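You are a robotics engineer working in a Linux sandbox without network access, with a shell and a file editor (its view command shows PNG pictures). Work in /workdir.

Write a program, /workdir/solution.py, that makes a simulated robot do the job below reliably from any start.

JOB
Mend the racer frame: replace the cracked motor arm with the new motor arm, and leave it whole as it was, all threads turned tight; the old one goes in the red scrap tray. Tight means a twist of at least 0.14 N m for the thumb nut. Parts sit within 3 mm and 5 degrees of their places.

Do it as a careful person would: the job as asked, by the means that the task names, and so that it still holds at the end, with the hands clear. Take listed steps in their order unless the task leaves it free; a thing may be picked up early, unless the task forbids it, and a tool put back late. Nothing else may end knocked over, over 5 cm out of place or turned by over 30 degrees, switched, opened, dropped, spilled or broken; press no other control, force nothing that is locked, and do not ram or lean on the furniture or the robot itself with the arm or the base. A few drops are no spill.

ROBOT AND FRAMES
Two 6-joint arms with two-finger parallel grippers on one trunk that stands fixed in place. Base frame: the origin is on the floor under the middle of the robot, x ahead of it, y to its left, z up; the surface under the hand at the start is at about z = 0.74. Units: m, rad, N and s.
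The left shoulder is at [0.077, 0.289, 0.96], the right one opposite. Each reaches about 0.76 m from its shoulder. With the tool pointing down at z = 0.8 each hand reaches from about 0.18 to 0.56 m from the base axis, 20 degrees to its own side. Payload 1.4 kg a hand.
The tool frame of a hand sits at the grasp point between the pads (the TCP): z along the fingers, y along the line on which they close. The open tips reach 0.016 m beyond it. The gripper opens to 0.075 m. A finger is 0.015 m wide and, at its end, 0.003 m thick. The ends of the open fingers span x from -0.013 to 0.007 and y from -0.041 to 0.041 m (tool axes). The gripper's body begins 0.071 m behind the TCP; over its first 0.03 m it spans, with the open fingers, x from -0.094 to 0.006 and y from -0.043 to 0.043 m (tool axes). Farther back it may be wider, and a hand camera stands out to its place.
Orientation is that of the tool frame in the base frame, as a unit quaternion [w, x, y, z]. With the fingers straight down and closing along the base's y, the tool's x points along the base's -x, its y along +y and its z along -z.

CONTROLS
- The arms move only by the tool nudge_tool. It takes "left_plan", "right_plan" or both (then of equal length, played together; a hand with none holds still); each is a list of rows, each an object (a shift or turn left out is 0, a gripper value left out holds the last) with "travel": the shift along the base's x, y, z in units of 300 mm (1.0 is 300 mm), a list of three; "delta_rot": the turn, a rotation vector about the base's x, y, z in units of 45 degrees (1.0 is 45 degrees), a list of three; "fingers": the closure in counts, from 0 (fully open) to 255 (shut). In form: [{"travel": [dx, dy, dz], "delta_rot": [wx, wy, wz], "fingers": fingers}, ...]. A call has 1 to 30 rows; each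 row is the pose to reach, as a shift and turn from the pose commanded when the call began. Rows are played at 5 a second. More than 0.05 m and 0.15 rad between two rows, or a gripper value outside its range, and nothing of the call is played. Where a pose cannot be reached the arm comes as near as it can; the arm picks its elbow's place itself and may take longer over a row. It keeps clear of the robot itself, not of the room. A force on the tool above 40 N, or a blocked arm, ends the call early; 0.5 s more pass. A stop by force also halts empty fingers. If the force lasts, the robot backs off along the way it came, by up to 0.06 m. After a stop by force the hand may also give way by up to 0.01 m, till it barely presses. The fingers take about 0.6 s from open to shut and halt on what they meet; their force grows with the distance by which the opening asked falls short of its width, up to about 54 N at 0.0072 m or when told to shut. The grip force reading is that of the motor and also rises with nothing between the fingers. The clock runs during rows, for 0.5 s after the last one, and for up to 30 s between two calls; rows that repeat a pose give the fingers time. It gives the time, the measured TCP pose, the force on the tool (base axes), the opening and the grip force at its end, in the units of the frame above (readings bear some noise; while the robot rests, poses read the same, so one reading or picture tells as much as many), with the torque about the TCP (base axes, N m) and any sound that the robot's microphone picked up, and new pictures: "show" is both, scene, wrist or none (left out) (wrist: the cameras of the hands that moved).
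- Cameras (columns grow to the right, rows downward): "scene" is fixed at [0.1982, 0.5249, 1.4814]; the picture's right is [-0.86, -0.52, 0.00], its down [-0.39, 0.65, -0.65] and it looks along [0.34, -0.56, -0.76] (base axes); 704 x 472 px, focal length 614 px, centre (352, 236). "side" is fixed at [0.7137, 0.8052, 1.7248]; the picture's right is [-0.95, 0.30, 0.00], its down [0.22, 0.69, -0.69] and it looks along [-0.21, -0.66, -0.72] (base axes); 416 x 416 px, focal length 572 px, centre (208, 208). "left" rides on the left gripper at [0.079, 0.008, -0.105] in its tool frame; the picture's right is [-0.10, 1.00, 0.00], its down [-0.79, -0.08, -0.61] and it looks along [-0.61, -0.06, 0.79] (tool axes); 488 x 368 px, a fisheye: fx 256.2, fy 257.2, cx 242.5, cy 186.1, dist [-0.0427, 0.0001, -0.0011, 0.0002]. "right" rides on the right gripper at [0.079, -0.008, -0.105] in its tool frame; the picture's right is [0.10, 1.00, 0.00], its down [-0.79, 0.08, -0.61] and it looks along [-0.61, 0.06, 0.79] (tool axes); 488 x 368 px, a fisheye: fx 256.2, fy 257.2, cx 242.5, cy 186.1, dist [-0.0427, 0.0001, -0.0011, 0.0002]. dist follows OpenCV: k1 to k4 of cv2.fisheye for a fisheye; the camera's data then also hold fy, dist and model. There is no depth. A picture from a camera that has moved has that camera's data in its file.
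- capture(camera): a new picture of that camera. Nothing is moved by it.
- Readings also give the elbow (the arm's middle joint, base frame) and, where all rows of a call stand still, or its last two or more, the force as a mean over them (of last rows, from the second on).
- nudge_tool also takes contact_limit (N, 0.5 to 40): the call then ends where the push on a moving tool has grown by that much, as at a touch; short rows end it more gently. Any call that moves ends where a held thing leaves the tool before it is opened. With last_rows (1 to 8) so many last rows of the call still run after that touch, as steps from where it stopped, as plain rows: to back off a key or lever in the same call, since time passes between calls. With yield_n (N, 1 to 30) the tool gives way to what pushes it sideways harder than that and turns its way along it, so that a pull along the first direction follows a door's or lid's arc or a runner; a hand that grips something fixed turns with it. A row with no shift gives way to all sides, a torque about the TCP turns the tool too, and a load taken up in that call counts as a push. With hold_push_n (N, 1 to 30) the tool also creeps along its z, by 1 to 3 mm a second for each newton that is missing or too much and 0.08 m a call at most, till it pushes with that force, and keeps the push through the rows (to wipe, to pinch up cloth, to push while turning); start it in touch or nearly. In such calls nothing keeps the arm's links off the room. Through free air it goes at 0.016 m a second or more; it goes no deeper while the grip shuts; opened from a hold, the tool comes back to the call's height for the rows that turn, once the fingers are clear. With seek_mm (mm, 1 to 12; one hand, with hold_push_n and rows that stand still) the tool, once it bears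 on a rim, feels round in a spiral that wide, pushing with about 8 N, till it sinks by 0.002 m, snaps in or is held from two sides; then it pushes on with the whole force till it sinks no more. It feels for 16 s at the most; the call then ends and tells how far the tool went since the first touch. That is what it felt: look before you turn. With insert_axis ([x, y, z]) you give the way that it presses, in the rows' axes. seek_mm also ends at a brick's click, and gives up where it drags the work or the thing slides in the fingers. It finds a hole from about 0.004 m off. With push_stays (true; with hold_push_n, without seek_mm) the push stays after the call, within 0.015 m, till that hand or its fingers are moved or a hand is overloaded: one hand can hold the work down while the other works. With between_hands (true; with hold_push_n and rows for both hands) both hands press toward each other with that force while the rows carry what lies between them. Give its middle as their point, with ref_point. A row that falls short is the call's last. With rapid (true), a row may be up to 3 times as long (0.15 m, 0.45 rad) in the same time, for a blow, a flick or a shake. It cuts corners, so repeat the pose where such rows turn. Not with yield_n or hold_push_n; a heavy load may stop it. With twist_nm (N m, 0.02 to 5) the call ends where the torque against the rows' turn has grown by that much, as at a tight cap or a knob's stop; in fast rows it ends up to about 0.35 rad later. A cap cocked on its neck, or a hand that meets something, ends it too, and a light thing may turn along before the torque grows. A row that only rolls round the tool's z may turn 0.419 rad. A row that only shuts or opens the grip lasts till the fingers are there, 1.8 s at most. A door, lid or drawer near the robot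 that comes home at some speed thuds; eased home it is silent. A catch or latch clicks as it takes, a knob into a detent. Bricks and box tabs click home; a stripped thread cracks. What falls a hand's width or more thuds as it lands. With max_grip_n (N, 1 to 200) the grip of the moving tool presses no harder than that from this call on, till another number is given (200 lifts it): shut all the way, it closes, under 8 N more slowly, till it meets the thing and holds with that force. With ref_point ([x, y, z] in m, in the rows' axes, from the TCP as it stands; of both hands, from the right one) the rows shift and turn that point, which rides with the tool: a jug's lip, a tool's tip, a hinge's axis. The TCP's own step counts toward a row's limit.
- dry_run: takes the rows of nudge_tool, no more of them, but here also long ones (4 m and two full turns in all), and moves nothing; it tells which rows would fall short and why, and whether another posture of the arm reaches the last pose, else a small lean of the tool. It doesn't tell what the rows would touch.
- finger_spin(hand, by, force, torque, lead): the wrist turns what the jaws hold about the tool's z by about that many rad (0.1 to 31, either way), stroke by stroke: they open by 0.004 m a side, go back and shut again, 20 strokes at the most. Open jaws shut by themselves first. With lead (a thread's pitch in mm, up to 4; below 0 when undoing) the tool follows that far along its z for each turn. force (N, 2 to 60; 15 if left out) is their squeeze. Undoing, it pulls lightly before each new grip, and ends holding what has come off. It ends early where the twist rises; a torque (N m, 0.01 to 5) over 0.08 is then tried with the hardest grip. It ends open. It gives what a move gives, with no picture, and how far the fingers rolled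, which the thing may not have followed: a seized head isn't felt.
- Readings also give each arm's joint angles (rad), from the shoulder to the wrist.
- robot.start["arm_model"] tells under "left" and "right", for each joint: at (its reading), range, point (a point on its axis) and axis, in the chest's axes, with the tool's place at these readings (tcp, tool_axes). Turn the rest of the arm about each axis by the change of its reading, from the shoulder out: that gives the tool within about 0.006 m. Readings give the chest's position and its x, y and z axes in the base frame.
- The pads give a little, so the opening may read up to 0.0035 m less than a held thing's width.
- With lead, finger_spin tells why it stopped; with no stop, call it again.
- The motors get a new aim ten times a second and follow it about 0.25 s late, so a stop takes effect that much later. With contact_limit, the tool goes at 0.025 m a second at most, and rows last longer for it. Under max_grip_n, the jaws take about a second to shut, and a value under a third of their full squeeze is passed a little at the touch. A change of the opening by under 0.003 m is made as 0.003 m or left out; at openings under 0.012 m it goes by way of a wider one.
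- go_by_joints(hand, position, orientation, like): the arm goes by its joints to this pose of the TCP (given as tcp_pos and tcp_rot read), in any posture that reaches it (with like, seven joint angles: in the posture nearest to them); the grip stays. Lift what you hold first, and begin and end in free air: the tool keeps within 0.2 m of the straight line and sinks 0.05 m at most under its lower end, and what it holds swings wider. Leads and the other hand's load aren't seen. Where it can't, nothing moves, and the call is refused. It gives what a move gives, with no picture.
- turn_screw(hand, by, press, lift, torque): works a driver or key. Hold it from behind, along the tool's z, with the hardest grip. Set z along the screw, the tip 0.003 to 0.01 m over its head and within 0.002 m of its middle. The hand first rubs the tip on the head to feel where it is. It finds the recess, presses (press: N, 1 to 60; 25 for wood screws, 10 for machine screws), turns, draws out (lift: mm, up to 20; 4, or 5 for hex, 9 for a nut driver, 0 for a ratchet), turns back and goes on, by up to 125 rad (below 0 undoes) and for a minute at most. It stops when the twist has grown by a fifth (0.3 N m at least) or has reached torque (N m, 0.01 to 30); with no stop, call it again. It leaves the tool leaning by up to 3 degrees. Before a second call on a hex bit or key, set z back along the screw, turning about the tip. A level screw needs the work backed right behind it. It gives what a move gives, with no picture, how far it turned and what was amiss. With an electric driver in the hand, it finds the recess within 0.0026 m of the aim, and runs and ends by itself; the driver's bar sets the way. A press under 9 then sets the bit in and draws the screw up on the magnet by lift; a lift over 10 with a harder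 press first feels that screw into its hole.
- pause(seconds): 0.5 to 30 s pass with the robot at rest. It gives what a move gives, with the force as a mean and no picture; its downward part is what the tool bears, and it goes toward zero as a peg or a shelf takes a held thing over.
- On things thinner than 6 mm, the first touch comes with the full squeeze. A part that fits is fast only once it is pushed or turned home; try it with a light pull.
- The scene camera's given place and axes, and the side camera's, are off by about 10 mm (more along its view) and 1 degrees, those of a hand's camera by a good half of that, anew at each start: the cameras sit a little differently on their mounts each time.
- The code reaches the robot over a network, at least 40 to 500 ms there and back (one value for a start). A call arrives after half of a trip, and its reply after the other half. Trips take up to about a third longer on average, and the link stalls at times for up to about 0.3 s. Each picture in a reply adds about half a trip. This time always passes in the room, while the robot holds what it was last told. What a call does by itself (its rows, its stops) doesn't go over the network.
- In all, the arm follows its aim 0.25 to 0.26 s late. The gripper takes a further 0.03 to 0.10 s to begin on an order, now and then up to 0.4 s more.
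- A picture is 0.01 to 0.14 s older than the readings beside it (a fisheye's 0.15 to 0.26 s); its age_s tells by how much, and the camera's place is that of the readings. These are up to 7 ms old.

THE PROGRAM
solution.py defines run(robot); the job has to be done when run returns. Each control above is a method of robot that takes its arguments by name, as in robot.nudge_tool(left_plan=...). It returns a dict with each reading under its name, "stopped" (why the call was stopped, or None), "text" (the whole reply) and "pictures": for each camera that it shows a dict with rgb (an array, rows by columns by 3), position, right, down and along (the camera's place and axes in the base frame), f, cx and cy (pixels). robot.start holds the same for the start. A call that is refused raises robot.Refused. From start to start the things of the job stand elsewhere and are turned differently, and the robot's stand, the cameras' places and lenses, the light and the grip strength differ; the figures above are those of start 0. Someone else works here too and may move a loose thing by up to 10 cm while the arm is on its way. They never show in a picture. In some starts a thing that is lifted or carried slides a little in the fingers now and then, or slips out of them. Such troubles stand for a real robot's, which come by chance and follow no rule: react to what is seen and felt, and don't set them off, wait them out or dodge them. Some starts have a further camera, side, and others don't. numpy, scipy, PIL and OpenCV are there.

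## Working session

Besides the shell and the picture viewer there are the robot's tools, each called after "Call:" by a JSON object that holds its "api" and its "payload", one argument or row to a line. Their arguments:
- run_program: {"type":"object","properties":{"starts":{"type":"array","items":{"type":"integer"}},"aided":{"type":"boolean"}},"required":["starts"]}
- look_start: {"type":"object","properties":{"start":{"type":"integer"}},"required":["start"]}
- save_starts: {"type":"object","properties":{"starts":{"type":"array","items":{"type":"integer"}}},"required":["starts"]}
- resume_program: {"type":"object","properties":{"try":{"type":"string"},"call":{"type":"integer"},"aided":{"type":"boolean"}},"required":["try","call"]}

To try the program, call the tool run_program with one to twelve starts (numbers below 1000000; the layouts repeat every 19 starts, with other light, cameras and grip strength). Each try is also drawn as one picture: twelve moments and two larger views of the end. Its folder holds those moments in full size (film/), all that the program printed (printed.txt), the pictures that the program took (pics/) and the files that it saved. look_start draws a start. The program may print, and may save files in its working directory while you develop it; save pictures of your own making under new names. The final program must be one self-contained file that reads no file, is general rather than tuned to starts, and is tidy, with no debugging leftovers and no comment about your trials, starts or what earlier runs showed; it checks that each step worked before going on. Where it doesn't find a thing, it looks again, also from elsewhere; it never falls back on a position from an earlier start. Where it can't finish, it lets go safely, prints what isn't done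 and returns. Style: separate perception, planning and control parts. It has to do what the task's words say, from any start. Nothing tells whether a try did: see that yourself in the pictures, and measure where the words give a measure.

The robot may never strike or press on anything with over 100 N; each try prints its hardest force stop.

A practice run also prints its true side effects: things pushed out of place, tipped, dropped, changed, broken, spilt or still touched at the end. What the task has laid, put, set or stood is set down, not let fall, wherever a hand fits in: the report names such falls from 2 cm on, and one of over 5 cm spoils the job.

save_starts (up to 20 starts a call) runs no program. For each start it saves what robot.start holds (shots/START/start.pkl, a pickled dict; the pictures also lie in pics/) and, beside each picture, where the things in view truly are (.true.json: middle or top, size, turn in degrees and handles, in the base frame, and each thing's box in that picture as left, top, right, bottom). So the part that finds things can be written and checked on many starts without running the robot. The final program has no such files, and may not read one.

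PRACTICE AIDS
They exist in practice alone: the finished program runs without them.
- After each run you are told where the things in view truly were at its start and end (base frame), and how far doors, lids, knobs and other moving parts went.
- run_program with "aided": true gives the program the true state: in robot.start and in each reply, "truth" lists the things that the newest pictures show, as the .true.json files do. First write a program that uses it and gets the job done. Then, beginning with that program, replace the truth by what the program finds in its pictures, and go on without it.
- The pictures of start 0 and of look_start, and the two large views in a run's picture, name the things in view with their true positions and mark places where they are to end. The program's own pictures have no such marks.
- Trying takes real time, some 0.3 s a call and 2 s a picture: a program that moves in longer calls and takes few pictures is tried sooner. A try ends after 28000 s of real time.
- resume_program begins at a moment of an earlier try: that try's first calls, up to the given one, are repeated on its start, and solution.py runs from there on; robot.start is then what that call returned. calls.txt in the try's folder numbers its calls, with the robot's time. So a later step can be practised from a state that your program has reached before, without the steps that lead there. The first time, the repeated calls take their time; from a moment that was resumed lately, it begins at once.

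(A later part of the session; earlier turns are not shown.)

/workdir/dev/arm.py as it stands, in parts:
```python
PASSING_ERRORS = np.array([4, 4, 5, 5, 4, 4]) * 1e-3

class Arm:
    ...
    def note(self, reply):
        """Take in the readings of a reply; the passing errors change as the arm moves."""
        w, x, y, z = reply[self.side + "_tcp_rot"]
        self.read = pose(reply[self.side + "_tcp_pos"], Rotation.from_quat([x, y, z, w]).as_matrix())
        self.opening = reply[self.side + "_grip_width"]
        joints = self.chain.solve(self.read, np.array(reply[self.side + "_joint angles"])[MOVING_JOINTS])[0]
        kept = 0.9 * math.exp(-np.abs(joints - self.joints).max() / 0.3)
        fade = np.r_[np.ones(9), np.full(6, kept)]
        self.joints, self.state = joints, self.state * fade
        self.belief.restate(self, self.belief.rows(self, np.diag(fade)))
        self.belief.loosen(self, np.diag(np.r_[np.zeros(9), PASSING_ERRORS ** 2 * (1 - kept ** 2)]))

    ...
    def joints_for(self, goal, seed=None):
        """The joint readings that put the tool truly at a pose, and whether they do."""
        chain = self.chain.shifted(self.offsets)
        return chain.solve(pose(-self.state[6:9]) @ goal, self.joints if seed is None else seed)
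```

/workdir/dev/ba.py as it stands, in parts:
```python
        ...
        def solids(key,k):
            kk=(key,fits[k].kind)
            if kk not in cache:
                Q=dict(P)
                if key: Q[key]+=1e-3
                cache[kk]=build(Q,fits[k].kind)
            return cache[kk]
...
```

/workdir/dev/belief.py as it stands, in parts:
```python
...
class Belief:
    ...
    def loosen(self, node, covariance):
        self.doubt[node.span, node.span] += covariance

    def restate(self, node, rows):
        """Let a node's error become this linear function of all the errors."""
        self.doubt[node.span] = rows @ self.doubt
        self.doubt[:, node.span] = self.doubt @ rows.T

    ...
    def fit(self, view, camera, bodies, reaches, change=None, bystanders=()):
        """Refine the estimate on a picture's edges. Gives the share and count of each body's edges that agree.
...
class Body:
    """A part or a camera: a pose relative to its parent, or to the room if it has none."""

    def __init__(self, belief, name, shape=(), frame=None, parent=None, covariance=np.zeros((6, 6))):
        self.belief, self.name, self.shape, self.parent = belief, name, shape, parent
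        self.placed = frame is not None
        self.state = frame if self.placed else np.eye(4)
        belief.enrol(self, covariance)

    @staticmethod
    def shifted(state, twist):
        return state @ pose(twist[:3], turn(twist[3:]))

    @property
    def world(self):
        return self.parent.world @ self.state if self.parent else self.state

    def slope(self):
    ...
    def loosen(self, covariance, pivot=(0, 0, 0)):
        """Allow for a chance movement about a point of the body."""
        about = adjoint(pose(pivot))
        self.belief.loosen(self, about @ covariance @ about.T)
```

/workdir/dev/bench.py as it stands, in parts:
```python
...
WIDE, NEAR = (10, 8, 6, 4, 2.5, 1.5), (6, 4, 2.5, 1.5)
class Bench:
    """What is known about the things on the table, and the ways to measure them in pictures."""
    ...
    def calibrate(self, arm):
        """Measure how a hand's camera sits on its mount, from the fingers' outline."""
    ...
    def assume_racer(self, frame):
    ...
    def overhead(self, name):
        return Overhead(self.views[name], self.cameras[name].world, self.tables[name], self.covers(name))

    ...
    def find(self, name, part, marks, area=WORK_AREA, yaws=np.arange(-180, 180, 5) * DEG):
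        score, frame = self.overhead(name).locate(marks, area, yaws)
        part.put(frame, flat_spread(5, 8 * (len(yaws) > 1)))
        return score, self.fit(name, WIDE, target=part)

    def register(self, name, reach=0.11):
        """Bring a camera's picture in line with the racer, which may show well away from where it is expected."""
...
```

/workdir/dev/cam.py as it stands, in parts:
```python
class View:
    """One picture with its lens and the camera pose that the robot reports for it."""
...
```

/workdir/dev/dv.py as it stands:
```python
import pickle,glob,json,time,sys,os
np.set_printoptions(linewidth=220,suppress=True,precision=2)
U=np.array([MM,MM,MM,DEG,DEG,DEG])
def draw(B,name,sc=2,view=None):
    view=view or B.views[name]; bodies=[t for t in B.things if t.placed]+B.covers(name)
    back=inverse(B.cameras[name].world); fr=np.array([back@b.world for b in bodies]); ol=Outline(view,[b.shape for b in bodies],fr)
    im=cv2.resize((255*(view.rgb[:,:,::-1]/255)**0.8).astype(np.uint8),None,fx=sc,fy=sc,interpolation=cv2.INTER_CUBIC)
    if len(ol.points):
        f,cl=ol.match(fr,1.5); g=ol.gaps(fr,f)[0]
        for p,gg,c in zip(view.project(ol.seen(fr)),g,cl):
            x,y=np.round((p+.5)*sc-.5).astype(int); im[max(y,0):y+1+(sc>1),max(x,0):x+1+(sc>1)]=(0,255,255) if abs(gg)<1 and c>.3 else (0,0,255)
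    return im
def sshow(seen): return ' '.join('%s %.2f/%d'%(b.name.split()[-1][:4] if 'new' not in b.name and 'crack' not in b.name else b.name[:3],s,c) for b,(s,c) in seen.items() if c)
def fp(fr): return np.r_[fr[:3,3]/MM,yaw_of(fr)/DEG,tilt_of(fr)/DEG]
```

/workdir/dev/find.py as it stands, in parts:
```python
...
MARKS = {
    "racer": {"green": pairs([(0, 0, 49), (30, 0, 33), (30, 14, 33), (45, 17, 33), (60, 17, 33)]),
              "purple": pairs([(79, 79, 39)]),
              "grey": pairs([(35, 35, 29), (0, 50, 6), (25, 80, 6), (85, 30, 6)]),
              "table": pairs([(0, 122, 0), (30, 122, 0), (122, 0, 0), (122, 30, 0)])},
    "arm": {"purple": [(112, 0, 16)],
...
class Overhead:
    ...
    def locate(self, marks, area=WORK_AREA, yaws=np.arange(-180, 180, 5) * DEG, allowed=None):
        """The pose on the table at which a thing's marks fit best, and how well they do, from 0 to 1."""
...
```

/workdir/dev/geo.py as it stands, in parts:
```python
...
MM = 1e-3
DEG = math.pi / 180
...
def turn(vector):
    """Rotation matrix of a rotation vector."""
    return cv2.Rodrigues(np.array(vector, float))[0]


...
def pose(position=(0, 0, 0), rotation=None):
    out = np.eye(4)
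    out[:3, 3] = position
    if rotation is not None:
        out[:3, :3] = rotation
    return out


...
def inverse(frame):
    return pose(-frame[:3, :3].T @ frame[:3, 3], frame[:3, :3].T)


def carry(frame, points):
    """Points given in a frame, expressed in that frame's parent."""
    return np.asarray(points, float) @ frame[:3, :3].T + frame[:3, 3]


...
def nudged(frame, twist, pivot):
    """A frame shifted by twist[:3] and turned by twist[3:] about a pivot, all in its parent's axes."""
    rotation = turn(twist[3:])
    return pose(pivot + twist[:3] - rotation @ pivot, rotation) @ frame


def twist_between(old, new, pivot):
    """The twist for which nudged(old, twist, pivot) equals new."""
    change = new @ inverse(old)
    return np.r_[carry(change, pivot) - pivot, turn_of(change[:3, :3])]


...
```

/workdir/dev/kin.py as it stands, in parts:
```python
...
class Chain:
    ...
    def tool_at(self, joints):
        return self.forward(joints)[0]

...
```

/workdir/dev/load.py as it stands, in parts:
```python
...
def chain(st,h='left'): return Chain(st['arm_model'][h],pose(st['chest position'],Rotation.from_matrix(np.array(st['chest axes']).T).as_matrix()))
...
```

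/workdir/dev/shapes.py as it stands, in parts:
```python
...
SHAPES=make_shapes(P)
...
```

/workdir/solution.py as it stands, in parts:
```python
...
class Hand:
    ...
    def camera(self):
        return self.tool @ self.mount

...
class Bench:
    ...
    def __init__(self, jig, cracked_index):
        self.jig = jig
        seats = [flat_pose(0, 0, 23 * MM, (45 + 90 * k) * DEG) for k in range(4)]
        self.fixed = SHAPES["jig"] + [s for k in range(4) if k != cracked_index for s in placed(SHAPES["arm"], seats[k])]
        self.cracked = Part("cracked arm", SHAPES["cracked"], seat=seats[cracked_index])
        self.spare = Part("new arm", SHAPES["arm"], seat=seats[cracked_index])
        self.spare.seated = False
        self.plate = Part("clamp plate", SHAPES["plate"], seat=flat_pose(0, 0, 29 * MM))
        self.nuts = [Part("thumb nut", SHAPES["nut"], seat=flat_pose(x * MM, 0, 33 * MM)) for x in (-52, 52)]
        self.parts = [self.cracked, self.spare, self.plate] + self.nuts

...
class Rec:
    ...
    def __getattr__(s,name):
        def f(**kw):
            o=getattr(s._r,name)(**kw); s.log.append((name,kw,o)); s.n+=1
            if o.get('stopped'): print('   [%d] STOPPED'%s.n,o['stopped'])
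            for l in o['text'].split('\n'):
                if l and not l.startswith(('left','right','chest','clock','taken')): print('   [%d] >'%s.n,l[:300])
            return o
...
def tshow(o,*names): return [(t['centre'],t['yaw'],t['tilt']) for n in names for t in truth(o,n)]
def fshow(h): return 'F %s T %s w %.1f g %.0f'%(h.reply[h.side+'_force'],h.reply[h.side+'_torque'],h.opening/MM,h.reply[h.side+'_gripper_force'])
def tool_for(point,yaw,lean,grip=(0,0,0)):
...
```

```bash
cd /workdir/dev; python3 - <<'E'
s=open('shapes.py').read()
a=s.index('P=dict('); b=s.index('\n',a)
s=s[:a]+"P=dict(jig=101.,jz=3.,mr=112.,bell=14.,b0=9.3,b1=20.3,disc=15.,aw=8.,a1=6.,root=12.,pl=65.2,pw=22.,p1=3.3,nr=10.9,n1=15.5,nh=3.25,n0=5.5,nb=8.,bw=22.,bl=65.,b_0=20.5,tab=49.,tw=9.,sz=20.,kx=16.,ky=15.,h0=18.,h1=42.,hr=2.9,ph=3.55,pr=1.45,pz=29.1,cr=5.9,cz=28.9,sr=2.4,st=39.2,sx=52.,t0=69.,t1=89.6,tl=94.,tv=64.5)"+s[b:]
open('shapes.py','w').write(s)
s=open('arm.py').read()
a=s.index("        kept = 0.9"); b=s.index("    @staticmethod")
s=s[:a]+'''        travel = np.abs(joints - self.joints)
        kept = math.exp(-travel.max() / 0.5)
        play = 0.0004 + np.minimum(0.002, travel / 2 + travel.max() / 20)
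        fade = np.r_[np.ones(9), np.full(6, kept)]
        self.joints, self.state = joints, self.state * fade
        self.belief.restate(self, self.belief.rows(self, np.diag(fade)))
        self.belief.loosen(self, np.diag(np.r_[np.zeros(9), PASSING_ERRORS ** 2 * (1 - kept ** 2) + play ** 2]))

'''+s[b:]
s=s.replace("PASSING_ERRORS = np.array([4, 4, 5, 5, 4, 4]) * 1e-3","PASSING_ERRORS = np.array([5, 5, 7, 7, 5, 5]) * 1e-3")
open('arm.py','w').write(s)
E
cat > hand.py <<'E'
TOOL_DOWN = np.diag([-1.0, 1.0, -1.0])
FULL_OPENING = 0.075
# How far each joint's command must lead the joint before friction lets it follow, in rad.
DEAD_BAND = np.array([5, 15, 11, 12, 8, 7]) * 1e-3


def grip_pose(tip, yaw, lean):
    """Tool pose with the pads over a spot and the fingertips at its height.

    The tool is turned about the vertical, and leans so that the tips point away from the camera."""
    axes = turn((0, 0, yaw)) @ turn((0, -lean, 0)) @ TOOL_DOWN
    position = np.array(tip) - axes @ (-0.5 * MM, 0, 10 * MM)
    position[2] = tip[2] + (16 * math.cos(lean) + 5.5 * abs(math.sin(lean))) * MM
    return pose(position, axes)


def between(start, goal, step, angle):
    """Poses from one pose to another in steps that slow down at the end."""
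    twist = twist_between(start, goal, start[:3, 3])
    count = max(1, math.ceil(max(np.linalg.norm(twist[:3]) / step, np.linalg.norm(twist[3:]) / angle)))
    shares = np.arange(1, count + 1) / count
    if count > 1:
        shares = np.r_[shares[:-1], 1 - 0.4 / count, 1 - 0.12 / count, 1]
    return [nudged(start, twist * share, start[:3, 3]) for share in shares]


class Hand:
    """Commands one arm, and keeps track of the pose that it was last told to take."""

    def __init__(self, robot, bench, side):
        self.robot, self.bench, self.side, self.arm = robot, bench, side, bench.arms[side]
        self.reply, self.aim, self.aim_joints = robot.start, self.arm.read, self.arm.joints

    def _short_rows(self, rows):
        """The same rows, with any that is longer than the robot takes cut in pieces."""
        out, last, last_pose = [], self.aim_joints, self.aim
        for joints, opening in rows:
            aim = self.arm.chain.tool_at(joints)
            twist = twist_between(last_pose, aim, last_pose[:3, 3])
            count = max(1, math.ceil(max(np.linalg.norm(twist[:3]) / 0.046, np.linalg.norm(twist[3:]) / 0.147)))
            out += [(last + (joints - last) * k / count, opening) for k in range(1, count + 1)]
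            last, last_pose = joints, aim
        return out

    def play(self, rows, show=False, **options):
        """Command a list of (joint angles, opening or None) rows."""
        rows = self._short_rows(rows)
        for first in range(0, len(rows), 30):
            plan = []
            for joints, opening in rows[first:first + 30]:
                aim = self.arm.chain.tool_at(joints)
                twist = twist_between(self.aim, aim, self.aim[:3, 3])
                plan.append({"travel": list(twist[:3] / 0.3), "delta_rot": list(twist[3:] / (45 * DEG))})
                if opening is not None:
                    plan[-1]["fingers"] = int(round(255 * (1 - np.clip(opening / FULL_OPENING, 0, 1))))
            if show and first + 30 >= len(rows):
                options["show"] = "wrist"
            self.reply = self.robot.nudge_tool(**{self.side + "_plan": plan}, **options)
            self.arm.note(self.reply)
            self.aim, self.aim_joints = aim, joints
            if self.side in self.reply.get("pictures", {}):
                self.bench.views[self.side] = View(self.reply["pictures"][self.side])
            if self.reply["stopped"]:
                self.aim, self.aim_joints = self.arm.read, self.arm.joints
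                return False
        return True

    def rows_along(self, poses, opening=None):
        """Rows through true tool poses, each joint led by its dead band in the way it is going."""
        rows, last = [], self.arm.joints
        for goal in poses:
            joints, reached = self.arm.joints_for(goal, last)
            if not reached:
                raise RuntimeError("out of reach")
            rows.append((joints + DEAD_BAND * np.clip((joints - last) / 0.002, -1, 1), opening))
            last = joints
        return rows

    def glide(self, goal, opening=None, step=0.03, angle=0.1, **options):
        rows = self.rows_along(between(self.arm.world, goal, step, angle), opening)
        return self.play(rows + rows[-1:], **options)

    def grip(self, opening, rest=3, **options):
        return self.play([(self.aim_joints, opening)] * rest, **options)


E
cat > dbg.py <<'E'
class Rec:
    def __init__(s,r): s._r=r; s.start=r.start; s.Refused=r.Refused; s.log=[('start',{},r.start)]; s.n=0
    def __getattr__(s,name):
        if name.startswith('_'): raise AttributeError(name)
        def f(**kw):
            o=getattr(s._r,name)(**kw); s.log.append((name,kw,o)); s.n+=1
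            if o.get('stopped'): print('   [%d] STOPPED'%s.n,o['stopped'])
            for l in o['text'].split('\n'):
                if l and not l.startswith(('left','right','chest','clock','taken')): print('   [%d] >'%s.n,l[:300])
            return o
        return f
    def save(s): pickle.dump(s.log,open('log.pkl','wb'))
def truth(o,name): return [t for t in o.get('truth',[]) if t['name']==name]
def tshow(o,*names): return [(t['centre'],t['yaw'],t['tilt']) for n in names for t in truth(o,n)]
def fshow(h): return 'F %s T %s w %.1f g %.0f'%(h.reply[h.side+'_force'],h.reply[h.side+'_torque'],h.arm.opening/MM,h.reply[h.side+'_gripper_force'])
def start_bench(st,cracked=2):
    B=Bench(st); [B.calibrate(A) for A in B.arms.values()]
    s,f=B.overhead('scene').locate(MARKS['racer'],yaws=np.arange(-90,90,5)*DEG); B.assume_racer(f)
    B.cracked=B.fitted[cracked]; B.cracked.shape=SHAPES['cracked']; B.cracked.name='cracked arm'
    for name in B.views: B.register(name)
    B.find('scene',B.spare,MARKS['arm']); B.find('scene',B.tray,MARKS['tray'])
    return B
E
cat > mk.sh <<'E'
#!/bin/bash
cd /workdir/dev; cat geo.py cam.py kin.py solids.py shapes.py belief.py find.py arm.py bench.py hand.py dv.py dbg.py "$@" > ../solution.py; python3 -m py_compile ../solution.py
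E
cat > e8.py <<'E'
def run(robot):
    robot=Rec(robot); B=start_bench(robot.start); L=Hand(robot,B,'left'); A=L.arm; out=[]
    def rec(tag,look):
        if look: B.fit('left')
        out.append((tag,L.aim_joints.copy(),A.joints.copy(),look,inverse(B.jig.world)@A.world,A.read.copy(),np.array(L.reply['left_force'])))
    try:
        for k,(p,yaw,lean) in enumerate((((0.052,0,0.075),0,20),((-0.042,-0.042,0.07),-135,0))):
            at=lambda dz: grip_pose(carry(B.jig.world,p)+(0,0,dz),yaw*DEG,lean*DEG)
            L.glide(at(0.05),0.03,show=True); B.fit('left',WIDE); L.glide(at(0.02),show=True); B.fit('left')
            q=lambda dz: A.joints_for(at(dz))[0]
            zs=list(np.arange(20,-10,-1.5))+list(np.arange(-10,10,2))+list(np.arange(10,-10,-1.5))
            qs=[q(z*MM) for z in zs]
            for j in qs: L.play([(j,None)]*2,show=True); rec('slow%d'%k,True)
            q0=qs[12]; rng=np.random.default_rng(k)
            for mode in range(3):
              for i in range(8):
                goal=q0+rng.normal(size=6)*0.004
                amps=[np.linspace(1.8,0.2,9),np.linspace(2.4,0.3,14),np.linspace(3,0.3,20)][mode]
                rows=[(goal+DEAD_BAND*np.array([1.5,1,-1,1,1,1])*a*(-1)**n,None) for n,a in enumerate(amps) for _ in range([2,2,1][mode])]
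                L.play(rows+[(goal,None)],show=True); rec('dith%d%d'%(k,mode),True)
    finally: robot.save(); pickle.dump((out,A.chain.__dict__),open('out.pkl','wb'))
E
./mk.sh e8.py
```

```text
(no output)
```

Call:
{"api": "run_program", "payload": {
  "starts": [0,4],
  "aided": true
}}

```text
start 0: the program crashed; ended at 0 s after 0 calls; force stops 0; side effects: none; picture: runs/011_start0/film.png
truly, at the start (base frame, m): motor arm middle [0.579, 0.001, 0.78], turned -45.0 degrees; motor arm middle [0.579, 0.099, 0.78], turned 45.0 degrees; motor arm middle [0.481, 0.099, 0.78], turned 135.0 degrees; motor arm middle [0.464, 0.253, 0.757], turned -74.0 degrees; clamp plate middle [0.53, 0.05, 0.779], turned -90.0 degrees; thumb nut middle [0.478, 0.05, 0.781], turned -90.0 degrees; thumb nut middle [0.582, 0.05, 0.781], turned -90.0 degrees; cracked motor arm middle [0.481, 0.001, 0.78], turned -135.0 degrees; red scrap tray top [0.52, -0.2, 0.744], turned -90.0 degrees; receiver box middle [0.315, 0.07, 0.755], turned -96.0 degrees; racer body middle [0.53, 0.05, 0.763], turned -90.0 degrees; scrap tray middle [0.52, -0.2, 0.754], turned -90.0 degrees
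truly, at the end (base frame, m): motor arm middle [0.579, 0.001, 0.78], turned -45.0 degrees; motor arm middle [0.579, 0.099, 0.78], turned 45.0 degrees; motor arm middle [0.481, 0.099, 0.78], turned 135.0 degrees; motor arm middle [0.464, 0.253, 0.757], turned -74.0 degrees; clamp plate middle [0.53, 0.05, 0.779], turned -90.0 degrees; thumb nut middle [0.478, 0.05, 0.781], turned -90.0 degrees; thumb nut middle [0.582, 0.05, 0.781], turned -90.0 degrees; cracked motor arm middle [0.481, 0.001, 0.78], turned -135.0 degrees; red scrap tray top [0.52, -0.2, 0.744], turned -90.0 degrees; receiver box middle [0.315, 0.07, 0.755], turned -96.0 degrees; racer body middle [0.53, 0.05, 0.763], turned -90.0 degrees; scrap tray middle [0.52, -0.2, 0.754], turned -90.0 degrees
Traceback (most recent call last):
  File "solution.py", line 910, in run
    L.glide(at(0.05),0.03,show=True); B.fit('left',WIDE); L.glide(at(0.02),show=True); B.fit('left')
    ~~~~~~~^^^^^^^^^^^^^^^^^^^^^^^^^
  File "solution.py", line 859, in glide
    rows = self.rows_along(between(self.arm.world, goal, step, angle), opening)
  File "solution.py", line 853, in rows_along
    raise RuntimeError("out of reach")
RuntimeError: out of reach

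start 4: the program ran to its end; ended at 411 s after 140 calls; force stops 0; side effects: none; picture: runs/011_start4/film.png
truly, at the start (base frame, m): motor arm middle [0.579, 0.101, 0.78], turned -45.0 degrees; motor arm middle [0.579, 0.199, 0.78], turned 45.0 degrees; motor arm middle [0.481, 0.199, 0.78], turned 135.0 degrees; motor arm middle [0.514, 0.387, 0.757], turned 166.0 degrees; clamp plate middle [0.53, 0.15, 0.779], turned -90.0 degrees; thumb nut middle [0.478, 0.15, 0.781], turned -90.0 degrees; thumb nut middle [0.582, 0.15, 0.781], turned -90.0 degrees; cracked motor arm middle [0.481, 0.101, 0.78], turned -135.0 degrees; red scrap tray top [0.52, -0.1, 0.744], turned -90.0 degrees; receiver box middle [0.315, 0.17, 0.755], turned -96.0 degrees; racer body middle [0.53, 0.15, 0.763], turned -90.0 degrees; scrap tray middle [0.52, -0.1, 0.754], turned -90.0 degrees
truly, at the end (base frame, m): motor arm middle [0.579, 0.101, 0.78], turned -45.0 degrees; motor arm middle [0.579, 0.199, 0.78], turned 45.0 degrees; motor arm middle [0.481, 0.199, 0.78], turned 135.0 degrees; motor arm middle [0.514, 0.387, 0.757], turned 166.0 degrees; clamp plate middle [0.53, 0.15, 0.779], turned -90.0 degrees; thumb nut middle [0.478, 0.15, 0.781], turned -90.0 degrees; thumb nut middle [0.582, 0.15, 0.781], turned -90.0 degrees; cracked motor arm middle [0.481, 0.101, 0.78], turned -135.0 degrees; red scrap tray top [0.52, -0.1, 0.744], turned -90.0 degrees; racer body middle [0.53, 0.15, 0.763], turned -90.0 degrees; receiver box middle [0.315, 0.17, 0.755], turned -96.0 degrees; scrap tray middle [0.52, -0.1, 0.754], turned -90.0 degrees; leaflet middle [0.827, 0.248, 0.873], turned -101.0 degrees
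```

```bash
cd /workdir/dev; wc -l *.py; cat mk.sh; cat geo.py cam.py kin.py
```

```text
     8 all.py
    53 arm.py
    34 ba.py
    37 base.py
   130 belief.py
    94 bench.py
    47 cam.py
    22 dbg.py
    14 dv.py
    18 e1.py
    24 e2.py
    14 e3.py
    34 e4.py
    43 e5.py
    15 e6.py
    32 e7.py
    21 e8.py
    94 find.py
    98 geo.py
    86 hand.py
    46 kin.py
     9 load.py
    56 models0.py
    17 mont.py
   119 percept.py
    41 shapes.py
   176 solids.py
    30 t1.py
    18 t10.py
    13 t11.py
    34 t12.py
    14 t13.py
    19 t14.py
    12 t15.py
    44 t16.py
    71 t17.py
    10 t18.py
    10 t2.py
    10 t3.py
     9 t4.py
     9 t5.py
    36 t6.py
    14 t7.py
     6 t8.py
    24 t9.py
   208 track.py
    22 x1.py
  1995 total
#!/bin/bash
cd /workdir/dev; cat geo.py cam.py kin.py solids.py shapes.py belief.py find.py arm.py bench.py hand.py dv.py dbg.py "$@" > ../solution.py; python3 -m py_compile ../solution.py
import copy
import math

import cv2
import numpy as np
from scipy.spatial import ConvexHull
from scipy.spatial.transform import Rotation

MM = 1e-3
DEG = math.pi / 180
TABLE_HEIGHT = 0.74


def turn(vector):
    """Rotation matrix of a rotation vector."""
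    return cv2.Rodrigues(np.array(vector, float))[0]


def turn_of(matrix):
    """Rotation vector of a rotation matrix."""
    return Rotation.from_matrix(matrix).as_rotvec()


def pose(position=(0, 0, 0), rotation=None):
    out = np.eye(4)
    out[:3, 3] = position
    if rotation is not None:
        out[:3, :3] = rotation
    return out


def flat_pose(x, y, z, yaw=0.0):
    return pose((x, y, z), turn((0, 0, yaw)))


def inverse(frame):
    return pose(-frame[:3, :3].T @ frame[:3, 3], frame[:3, :3].T)


def carry(frame, points):
    """Points given in a frame, expressed in that frame's parent."""
    return np.asarray(points, float) @ frame[:3, :3].T + frame[:3, 3]


def raised(frame, height):
    return pose((0, 0, height)) @ frame


def yaw_of(frame):
    return math.atan2(frame[1, 0], frame[0, 0])


def tilt_of(frame):
    return math.acos(min(1.0, frame[2, 2]))


def wrap(angle):
    return (angle + math.pi) % (2 * math.pi) - math.pi


def unit(vectors):
    return vectors / (np.linalg.norm(vectors, axis=-1, keepdims=True) + 1e-12)


def ramp(values, zero, one):
    return np.clip((values - zero) / (one - zero), 0, 1)


def nudged(frame, twist, pivot):
    """A frame shifted by twist[:3] and turned by twist[3:] about a pivot, all in its parent's axes."""
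    rotation = turn(twist[3:])
    return pose(pivot + twist[:3] - rotation @ pivot, rotation) @ frame


def twist_between(old, new, pivot):
    """The twist for which nudged(old, twist, pivot) equals new."""
    change = new @ inverse(old)
    return np.r_[carry(change, pivot) - pivot, turn_of(change[:3, :3])]


def adjoint(frame):
    """Matrix that expresses a twist about a frame's origin, in its axes, as one of its parent."""
    x, y, z = frame[:3, 3]
    out = np.zeros((6, 6))
    out[:3, :3] = out[3:, 3:] = frame[:3, :3]
    out[:3, 3:] = np.array([[0, -z, y], [z, 0, -x], [-y, x, 0]]) @ frame[:3, :3]
    return out


def spread(shift, angle):
    """Covariance of a twist from its standard deviations in millimetres and degrees."""
    return np.diag(np.r_[np.broadcast_to(shift, 3) * MM, np.broadcast_to(angle, 3) * DEG] ** 2)


def flat_spread(shift, angle):
    return spread((shift, shift, 0), (0, 0, angle))


class View:
    """One picture with its lens and the camera pose that the robot reports for it."""

    def __init__(self, picture):
        self.rgb = np.asarray(picture["rgb"], np.float32)
        self.focal = np.array([picture["f"], picture.get("fy", picture["f"])], float)
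        self.fisheye = picture.get("model") == "fisheye"
        self.centre = np.array([picture["cx"], picture["cy"]], float) - (0.0 if self.fisheye else 0.5)
        self.dist = np.asarray(picture["dist"], float) if self.fisheye else np.zeros(4)
        axes = np.column_stack([picture["right"], picture["down"], picture["along"]])
        self.reported = pose(picture["position"], Rotation.from_matrix(axes).as_matrix())

    def _bent(self, angle):
        square = angle * angle
        k = self.dist
        return angle * (1 + square * (k[0] + square * (k[1] + square * (k[2] + square * k[3]))))

    def project(self, points):
        """Pixels of points given in the camera's frame."""
        off_axis = np.hypot(points[..., 0], points[..., 1]) + 1e-12
        if self.fisheye:
            radius = self._bent(np.arctan2(off_axis, points[..., 2]))
        else:
            radius = off_axis / np.maximum(points[..., 2], 1e-6)
        return points[..., :2] * (radius / off_axis)[..., None] * self.focal + self.centre

    def rays(self, pixels):
        """Unit directions of pixels in the camera's frame."""
        plane = (np.asarray(pixels, float) - self.centre) / self.focal
        radius = np.linalg.norm(plane, axis=-1) + 1e-12
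        angle = radius.copy() if self.fisheye else np.arctan(radius)
        for _ in range(6 if self.fisheye else 0):
            angle = np.minimum(angle + radius - self._bent(angle), 1.6)
        return np.concatenate([plane * (np.sin(angle) / radius)[..., None], np.cos(angle)[..., None]], -1)

    def shows(self, pixels, margin=4):
        height, width = self.rgb.shape[:2]
        inside = (pixels >= margin).all(-1) & (pixels[..., 0] < width - margin) & (pixels[..., 1] < height - margin)
        if self.fisheye:
            inside &= np.linalg.norm((pixels - self.centre) / self.focal, axis=-1) < 0.96
        return inside

    def sample(self, pixels):
        """Colours at pixels of the shape (rows, columns, 2)."""
        return cv2.remap(self.rgb, pixels.astype(np.float32), None, cv2.INTER_LINEAR, borderMode=cv2.BORDER_REPLICATE)


MOVING_JOINTS = [0, 1, 3, 4, 5, 6]


class Chain:
    """Forward and inverse kinematics of one arm, as its motors read it."""

    def __init__(self, model, chest):
        self.zero = np.array(model["at"])[MOVING_JOINTS]
        self.limits = np.array(model["range"])[MOVING_JOINTS]
        self.points = carry(chest, np.array(model["point"])[MOVING_JOINTS])
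        self.axes = unit(np.array(model["axis"])[MOVING_JOINTS] @ chest[:3, :3].T)
        tool_axes = Rotation.from_matrix(np.array(model["tool_axes"]).T).as_matrix()
        self.tool = chest @ pose(model["tcp"], tool_axes)

    def shifted(self, offsets):
        """The same arm with its joints lying off their readings by these offsets."""
        other = copy.copy(self)
        other.zero = self.zero - offsets
        return other

    def forward(self, joints):
        """The tool's pose, and its twist about the TCP for a unit turn of each joint."""
        rotations = map(turn, self.axes * (joints - self.zero)[:, None])
        frame, axes, points = np.eye(4), np.empty((6, 3)), np.empty((6, 3))
        for i, rotation in enumerate(rotations):
            axes[i], points[i] = frame[:3, :3] @ self.axes[i], carry(frame, self.points[i])
            frame = frame @ pose(self.points[i] - rotation @ self.points[i], rotation)
        tool = frame @ self.tool
        return tool, np.hstack([np.cross(axes, tool[:3, 3] - points), axes]).T

    def tool_at(self, joints):
        return self.forward(joints)[0]

    def solve(self, goal, seed):
        """Joint angles for a tool pose, near a seed, and whether they reach it."""
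        joints = np.array(seed, float)
        weights = np.array([1, 1, 1, 0.2, 0.2, 0.2])
        for _ in range(60):
            tool, jacobian = self.forward(joints)
            error = twist_between(tool, goal, tool[:3, 3]) * weights
            if np.linalg.norm(error) < 2e-6:
                return joints, True
            jacobian = jacobian * weights[:, None]
            step = np.linalg.solve(jacobian.T @ jacobian + 1e-5 * np.eye(6), jacobian.T @ error)
            joints = np.clip(joints + step / max(1.0, np.abs(step).max() / 0.3), *self.limits.T)
        return joints, bool(np.linalg.norm(error) < 2e-4)
```

```bash
cd /workdir/dev; cat solids.py shapes.py
```

```text
# Typical look of each material: log brightness, log blue over red, log green over the other two.
LOOKS = {"table": (4.85, 0.29, 0.0), "metal": (5.0, 0.0, 0.0), "dark": (3.9, 0.0, 0.0), "black": (3.2, 0.0, 0.0),
         "green": (4.5, -0.55, 0.8), "purple": (4.15, 0.65, -0.7), "red": (4.65, -1.2, -0.6), "shiny": (4.6, 0.0, 0.0)}
MATERIALS = list(LOOKS) + ["unknown"]
SHINY, UNKNOWN = MATERIALS.index("shiny"), MATERIALS.index("unknown")
LOOK_TABLE = np.array(list(LOOKS.values()))
LOOK_SPREAD = np.array([0.45, 0.12, 0.12])
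EDGE_STEP = 2 * MM


def look_of(rgb):
    """Brightness and two hue measures, on log scales so that shade and colour cast become offsets."""
    red, green, blue = np.moveaxis(np.log(rgb + 8.0), -1, 0)
    return np.stack([np.log(rgb.mean(-1) + 8.0), blue - red, green - (red + blue) / 2], -1)


def circle(x, y, z, radius, count=None):
    """Points and tangents around a level circle."""
    count = count or max(12, round(2 * math.pi * radius / EDGE_STEP * 1.5))
    angles = np.arange(count) * 2 * math.pi / count
    spokes = np.column_stack([np.cos(angles), np.sin(angles), np.zeros(count)])
    return (x, y, z) + spokes * radius, np.cross((0, 0, 1), spokes)


class Solid:
    """A convex piece of a model, perhaps with upright holes, and sample points along its sharp edges."""

    def __init__(self, corners, material, lines=(), holes=()):
        corners = np.asarray(corners, float)
        self.planes = np.unique(ConvexHull(corners).equations.round(9), axis=0)
        self.middle = (corners.min(0) + corners.max(0)) / 2
        self.radius = np.linalg.norm(corners - self.middle, axis=1).max()
        self.material, self.holes = MATERIALS.index(material), np.array(holes).reshape(-1, 3) * MM
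        edges = [(np.empty((0, 3)), np.empty((0, 3)))]
        for start, end in lines:
            count = max(1, round(np.linalg.norm(end - start) / EDGE_STEP))
            edges.append((start + ((np.arange(count) + 0.5) / count)[:, None] * (end - start),
                          np.tile(unit(end - start), (count, 1))))
        edges += [circle(x, y, z, radius) for x, y, radius in self.holes for z in (corners[:, 2].min(), corners[:, 2].max())]
        self.points, self.tangents = map(np.vstack, zip(*edges))

    def edges(self, eye):
        return self.points, self.tangents

    def hits(self, eye, rays):
        """Which rays from the eye meet the solid, and how far they run before they do."""
        offset = self.middle - eye
        along = rays @ offset
        near = np.flatnonzero((offset @ offset - along ** 2 < self.radius ** 2) & (along > -self.radius))
        if not len(near):
            return near, near
        rays = rays[near]
        slope = rays @ self.planes[:, :3].T + 1e-12
        crossing = -(self.planes[:, :3] @ eye + self.planes[:, 3]) / slope
        enter = np.where(slope < 0, crossing, -np.inf).max(1)
        leave = np.where(slope > 0, crossing, np.inf).min(1)
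        for x, y, radius in self.holes:
            spot = eye[:2] + enter[:, None] * rays[:, :2] - (x, y)
            room = np.maximum(radius ** 2 - (spot ** 2).sum(1), 0)
            speed, drift = (rays[:, :2] ** 2).sum(1) + 1e-12, (spot * rays[:, :2]).sum(1)
            enter = enter + (room > 0) * (np.sqrt(drift ** 2 + speed * room) - drift) / speed
        met = (enter < leave) & (enter > 0)
        return near[met], enter[met]


class Block(Solid):
    """An upright box, given by its spans in millimetres and a turn about z."""

    def __init__(self, xs, ys, zs, material, yaw=0.0, holes=()):
        ring = [(xs[0], ys[0]), (xs[1], ys[0]), (xs[1], ys[1]), (xs[0], ys[1])]
        low, high = (np.array([(x, y, z) for x, y in ring]) * MM @ turn((0, 0, yaw)).T for z in zs)
        lines = [(rim[i - 1], rim[i]) for rim in (low, high) for i in range(4)] + list(zip(low, high))
        super().__init__(np.vstack([low, high]), material, () if material in ("unknown", "table") else lines, holes)


class Drum(Solid):
    """An upright cylinder, given in millimetres."""

    def __init__(self, x, y, radius, zs, material):
        self.axis, self.rim, self.zs = np.array([x, y]) * MM, radius * MM, np.array(zs) * MM
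        super().__init__(np.vstack([circle(*self.axis, z, self.rim * 1.006, 20)[0] for z in self.zs]), material)
        if self.material != UNKNOWN:
            self.points, self.tangents = map(np.vstack, zip(*[circle(*self.axis, z, self.rim) for z in self.zs]))

    def edges(self, eye):
        offset = eye[:2] - self.axis
        count = round((self.zs[1] - self.zs[0]) / EDGE_STEP * 1.5)
        if self.material == UNKNOWN or not count or np.linalg.norm(offset) < 1.5 * self.rim:
            return self.points, self.tangents
        half = math.acos(self.rim / np.linalg.norm(offset))
        heights = self.zs[0] + (np.arange(count) + 0.5) / count * (self.zs[1] - self.zs[0])
        sides = [(self.axis[0] + self.rim * math.cos(angle), self.axis[1] + self.rim * math.sin(angle), z)
                 for angle in math.atan2(offset[1], offset[0]) + np.array([-half, half]) for z in heights]
        return np.vstack([self.points, sides]), np.vstack([self.tangents, np.tile((0, 0, 1), (2 * count, 1))])


def first_hits(shapes, frames, rays):
    """Depth and material of what each camera ray meets first, for shapes at poses in the camera's frame."""
    depth, material = np.full(len(rays), np.inf), np.full(len(rays), UNKNOWN)
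    for shape, frame in zip(shapes, frames):
        eye, local = inverse(frame)[:3, 3], rays @ frame[:3, :3]
        for solid in shape:
            which, reach = solid.hits(eye, local)
            nearer = reach < depth[which]
            depth[which[nearer]], material[which[nearer]] = reach[nearer], solid.material
    return depth, material


class Outline:
    """The edges that a picture should show of some shapes, each with the change of look expected across it."""

    def __init__(self, view, shapes, frames):
        edges = [(*solid.edges(inverse(frame)[:3, 3]), number, solid.material)
                 for number, (shape, frame) in enumerate(zip(shapes, frames)) for solid in shape]
        self.view = view
        self.points, tangents = (np.vstack([edge[k] for edge in edges]) for k in (0, 1))
        self.owner, own = (np.concatenate([np.full(len(edge[0]), edge[k]) for edge in edges]) for k in (2, 3))
        seen = self.seen(frames)
        pixels = view.project(seen)
        keep = np.flatnonzero(view.shows(pixels, 7) & (seen[:, 2] > 0))
        ahead = seen[keep] + 1e-4 * np.einsum("eij,ej->ei", frames[self.owner[keep], :3, :3], tangents[keep])
        normals = unit(view.project(ahead) - pixels[keep])[:, ::-1] * (1, -1)
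        probes = pixels[keep] + normals * np.array([0, -0.8, 0.8, -2.2, 2.2])[:, None, None]
        depth, material = (hit.reshape(5, -1) for hit in first_hits(shapes, frames, view.rays(probes.reshape(-1, 2))))
        plain = ((depth[0] > np.linalg.norm(seen[keep], axis=1) - 0.7 * MM) & (material[1] != material[2])
                 & (material[1] == material[3]) & (material[2] == material[4])
                 & (material[1:3] == own[keep]).any(0) & (material[1:3] != UNKNOWN).all(0))
        self.index = keep[plain]
        self.points, self.owner, self.normals = self.points[self.index], self.owner[self.index], normals[plain]
        sides = material[1:3, plain]
        self.either_way = (sides == SHINY).any(0)
        change = LOOK_TABLE[sides[1]] - LOOK_TABLE[sides[0]]
        weights = change / LOOK_SPREAD ** 2
        self.weights = weights / (weights * change).sum(1, keepdims=True)

    def seen(self, frames):
        frames = frames[self.owner]
        return np.einsum("eij,ej->ei", frames[:, :3, :3], self.points) + frames[:, :3, 3]

    def _rise(self, change):
        """How much of the expected change of look is there, for changes of the shape (edges, trials, 3)."""
        return np.where(self.either_way[:, None], np.linalg.norm(change / LOOK_SPREAD, axis=-1),
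                        np.einsum("etc,ec->et", change, self.weights))

    def support(self, pixels):
        """How well the picture shows each edge at trial pixels of the shape (edges, trials, 2), from 0 to 1."""
        step = 1.8 * self.normals[:, None]
        change = look_of(self.view.sample(pixels + step)) - look_of(self.view.sample(pixels - step))
        return np.clip(self._rise(change) / 0.6, 0, 1) * self.view.shows(pixels)

    def match(self, frames, reach):
        """The picture's edge near each model edge, within a reach in pixels, and how clear it is."""
        pixels, rows = self.view.project(self.seen(frames)), np.arange(len(self.points))[:, None]
        steps = np.arange(-reach - 3.5, reach + 3.6, 0.5)
        line = pixels[:, None] + steps[:, None] * self.normals[:, None]
        aside = self.normals[:, None, ::-1] * (1, -1)
        colours = sum(self.view.sample(line + shift * aside) for shift in (-0.8, 0, 0.8)) / 3
        looks = look_of(colours)
        rise = self._rise(looks[:, 6:] - looks[:, :-6])[:, 4:-4]
        score = np.sqrt(np.clip(rise, 0, 1.5)) * np.exp(-0.5 * (steps[7:-7] / (1.3 * reach)) ** 2)
        best = score.argmax(1)[:, None]
        around = colours[rows, best + 7 + np.arange(-5, 6)]
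        slope = np.einsum("etc,ec->et", np.diff(around, axis=1), unit(around[:, 8] - around[:, 2]))
        slope = np.maximum(slope - 0.35 * slope.max(1, keepdims=True), 0)
        offset = steps[best[:, 0] + 7] + slope @ np.arange(-2.25, 2.3, 0.5) / (slope.sum(1) + 1e-9)
        return pixels + offset[:, None] * self.normals, ramp(rise[rows, best][:, 0], 0.15, 0.5)

    def gaps(self, frames, found):
        """Distance in pixels from each found edge to the model's, and its slope for a twist of the edge's owner."""
        seen = self.seen(frames)
        pixels = self.view.project(seen + np.vstack([np.zeros(3), np.eye(3) * 1e-6])[:, None])
        gaps = ((pixels - found) * self.normals).sum(-1)
        slope = np.einsum("ie,eij->ej", (gaps[1:] - gaps[0]) / 1e-6, frames[self.owner, :3, :3])
        return gaps[0], np.hstack([slope, np.cross(self.points, slope)])


P=dict(jig=101.,jz=3.,mr=112.,bell=14.,b0=9.3,b1=20.3,disc=15.,aw=8.,a1=6.,root=12.,pl=65.2,pw=22.,p1=3.3,nr=10.9,n1=15.5,nh=3.25,n0=5.5,nb=8.,bw=22.,bl=65.,b_0=20.5,tab=49.,tw=9.,sz=20.,kx=16.,ky=15.,h0=18.,h1=42.,hr=2.9,ph=3.55,pr=1.45,pz=29.1,cr=5.9,cz=28.9,sr=2.4,st=39.2,sx=52.,t0=69.,t1=89.6,tl=94.,tv=64.5)
def make_shapes(P):
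    m=P['mr']
    motor=[Drum(m,0,P['disc'],(0,P['a1']),'dark'),Drum(m,0,13,(P['a1'],P['b0']),'dark'),
       Drum(m,0,P['bell'],(P['b0'],P['b1']),'purple'),Drum(m,0,12.5,(P['b1'],23.5),'unknown'),Drum(m,0,3,(23,35),'unknown')]
    arm=[Block((P['root'],m),(-P['aw'],P['aw']),(0,P['a1']),'dark',holes=[(P['h0'],0,P['hr']),(P['h1'],0,P['hr'])])]+motor
    cracked=arm+[Block((47,P['t0']),(-9,9),(-1,7),'unknown'),Block((P['t0'],P['t1']),(-8.5,8.5),(-0.5,6.5),'red')]
    jig=[Block((-P['jig'],P['jig']),(-P['jig'],P['jig']),(0,P['jz']),'metal'),Block((-36,36),(-27,27),(P['jz'],P['b_0']),'unknown')]
    body=[Block((-P['bl'],P['bl']),(-P['bw'],P['bw']),(P['b_0'],23),'dark')]
    for k in range(4):
        a=(45+90*k)*DEG; c,s=math.cos(a),math.sin(a)
        jig+=[Drum(m*c,m*s,14.5,(P['jz'],23),'unknown')]
        body+=[Block((0,P['tab']),(-P['tw'],P['tw']),(P['b_0'],23),'dark',a)]+[Drum(r*c,r*s,P['pr'],(P['pz']-0.1,P['pz']),'metal') for r in (P['h0'],P['h1'])]
    for x in (-P['sx'],P['sx']): body+=[Drum(x,0,P['cr'],(23,P['cz']),'red'),Drum(x,0,P['sr'],(P['cz'],P['st']),'metal')]
    plate=[Block((-P['pl'],P['pl']),(-P['pw'],P['pw']),(0,P['p1']),'green',holes=[(x,0,P['ph']) for x in (-P['sx'],P['sx'])]),Block((-P['kx'],P['kx']),(-P['ky'],P['ky']),(P['p1'],P['sz']),'green')]
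    nut=[Drum(0,0,P['nr'],(P['n0'],P['n1']),'shiny'),Drum(0,0,P['nb'],(0,P['n0']),'unknown'),Drum(0,0,P['nh'],(P['n1']-.1,P['n1']+.05),'black')]
    tray=[Block((-P['tl'],P['tl']),(-P['tv'],P['tv']),(0,28),'red')]
    return dict(arm=arm,cracked=cracked,jig=jig,plate=plate,nut=nut,body=body,tray=tray)
SHAPES=make_shapes(P)
TABLE_SHAPE = [Block((-1500, 1500), (-1500, 1500), (-20, 0), "table")]
BACKDROP = [Block((-900, 900), (-900, 900), (300, 310), "metal")]
BACKDROP[0].points = BACKDROP[0].tangents = np.empty((0,3))

# Cuts through a finger in the tool's frame, in millimetres: z, near x, far x, thickness.
FINGER_CUTS = [(16, 5.5, -5.3, 2.6), (5, 6, -15.5, 4.1), (-12, 6, -27.6, 7.1), (-46, 6, -64, 21.4)]


def finger_shapes(opening, exact=False):
    """Both fingers in the tool's frame: exact, or grown a little as a cover for what they hide."""
    grow = 0.0 if exact else 0.8
    solids = []
    for side in (-1, 1):
        rings = [np.array([(x, side * (opening / MM / 2 + y), z + grow) for x, y in
                           ((near + grow, -grow), (near + grow, thick + grow), (far - grow, 2.3), (far - grow, -grow))]) * MM
                 for z, near, far, thick in FINGER_CUTS]
        for low, high in zip(rings, rings[1:]):
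            lines = [(low[1], high[1]), (low[3], high[3])] + ([(low[0], low[1]), (low[0], low[3])] if low is rings[0] else [])
            solids.append(Solid(np.vstack([low, high]), "dark" if exact else "unknown", lines if exact else ()))
    return solids + [Block((-96, 14), (-80, 80), (-80, -44), "unknown")]
```

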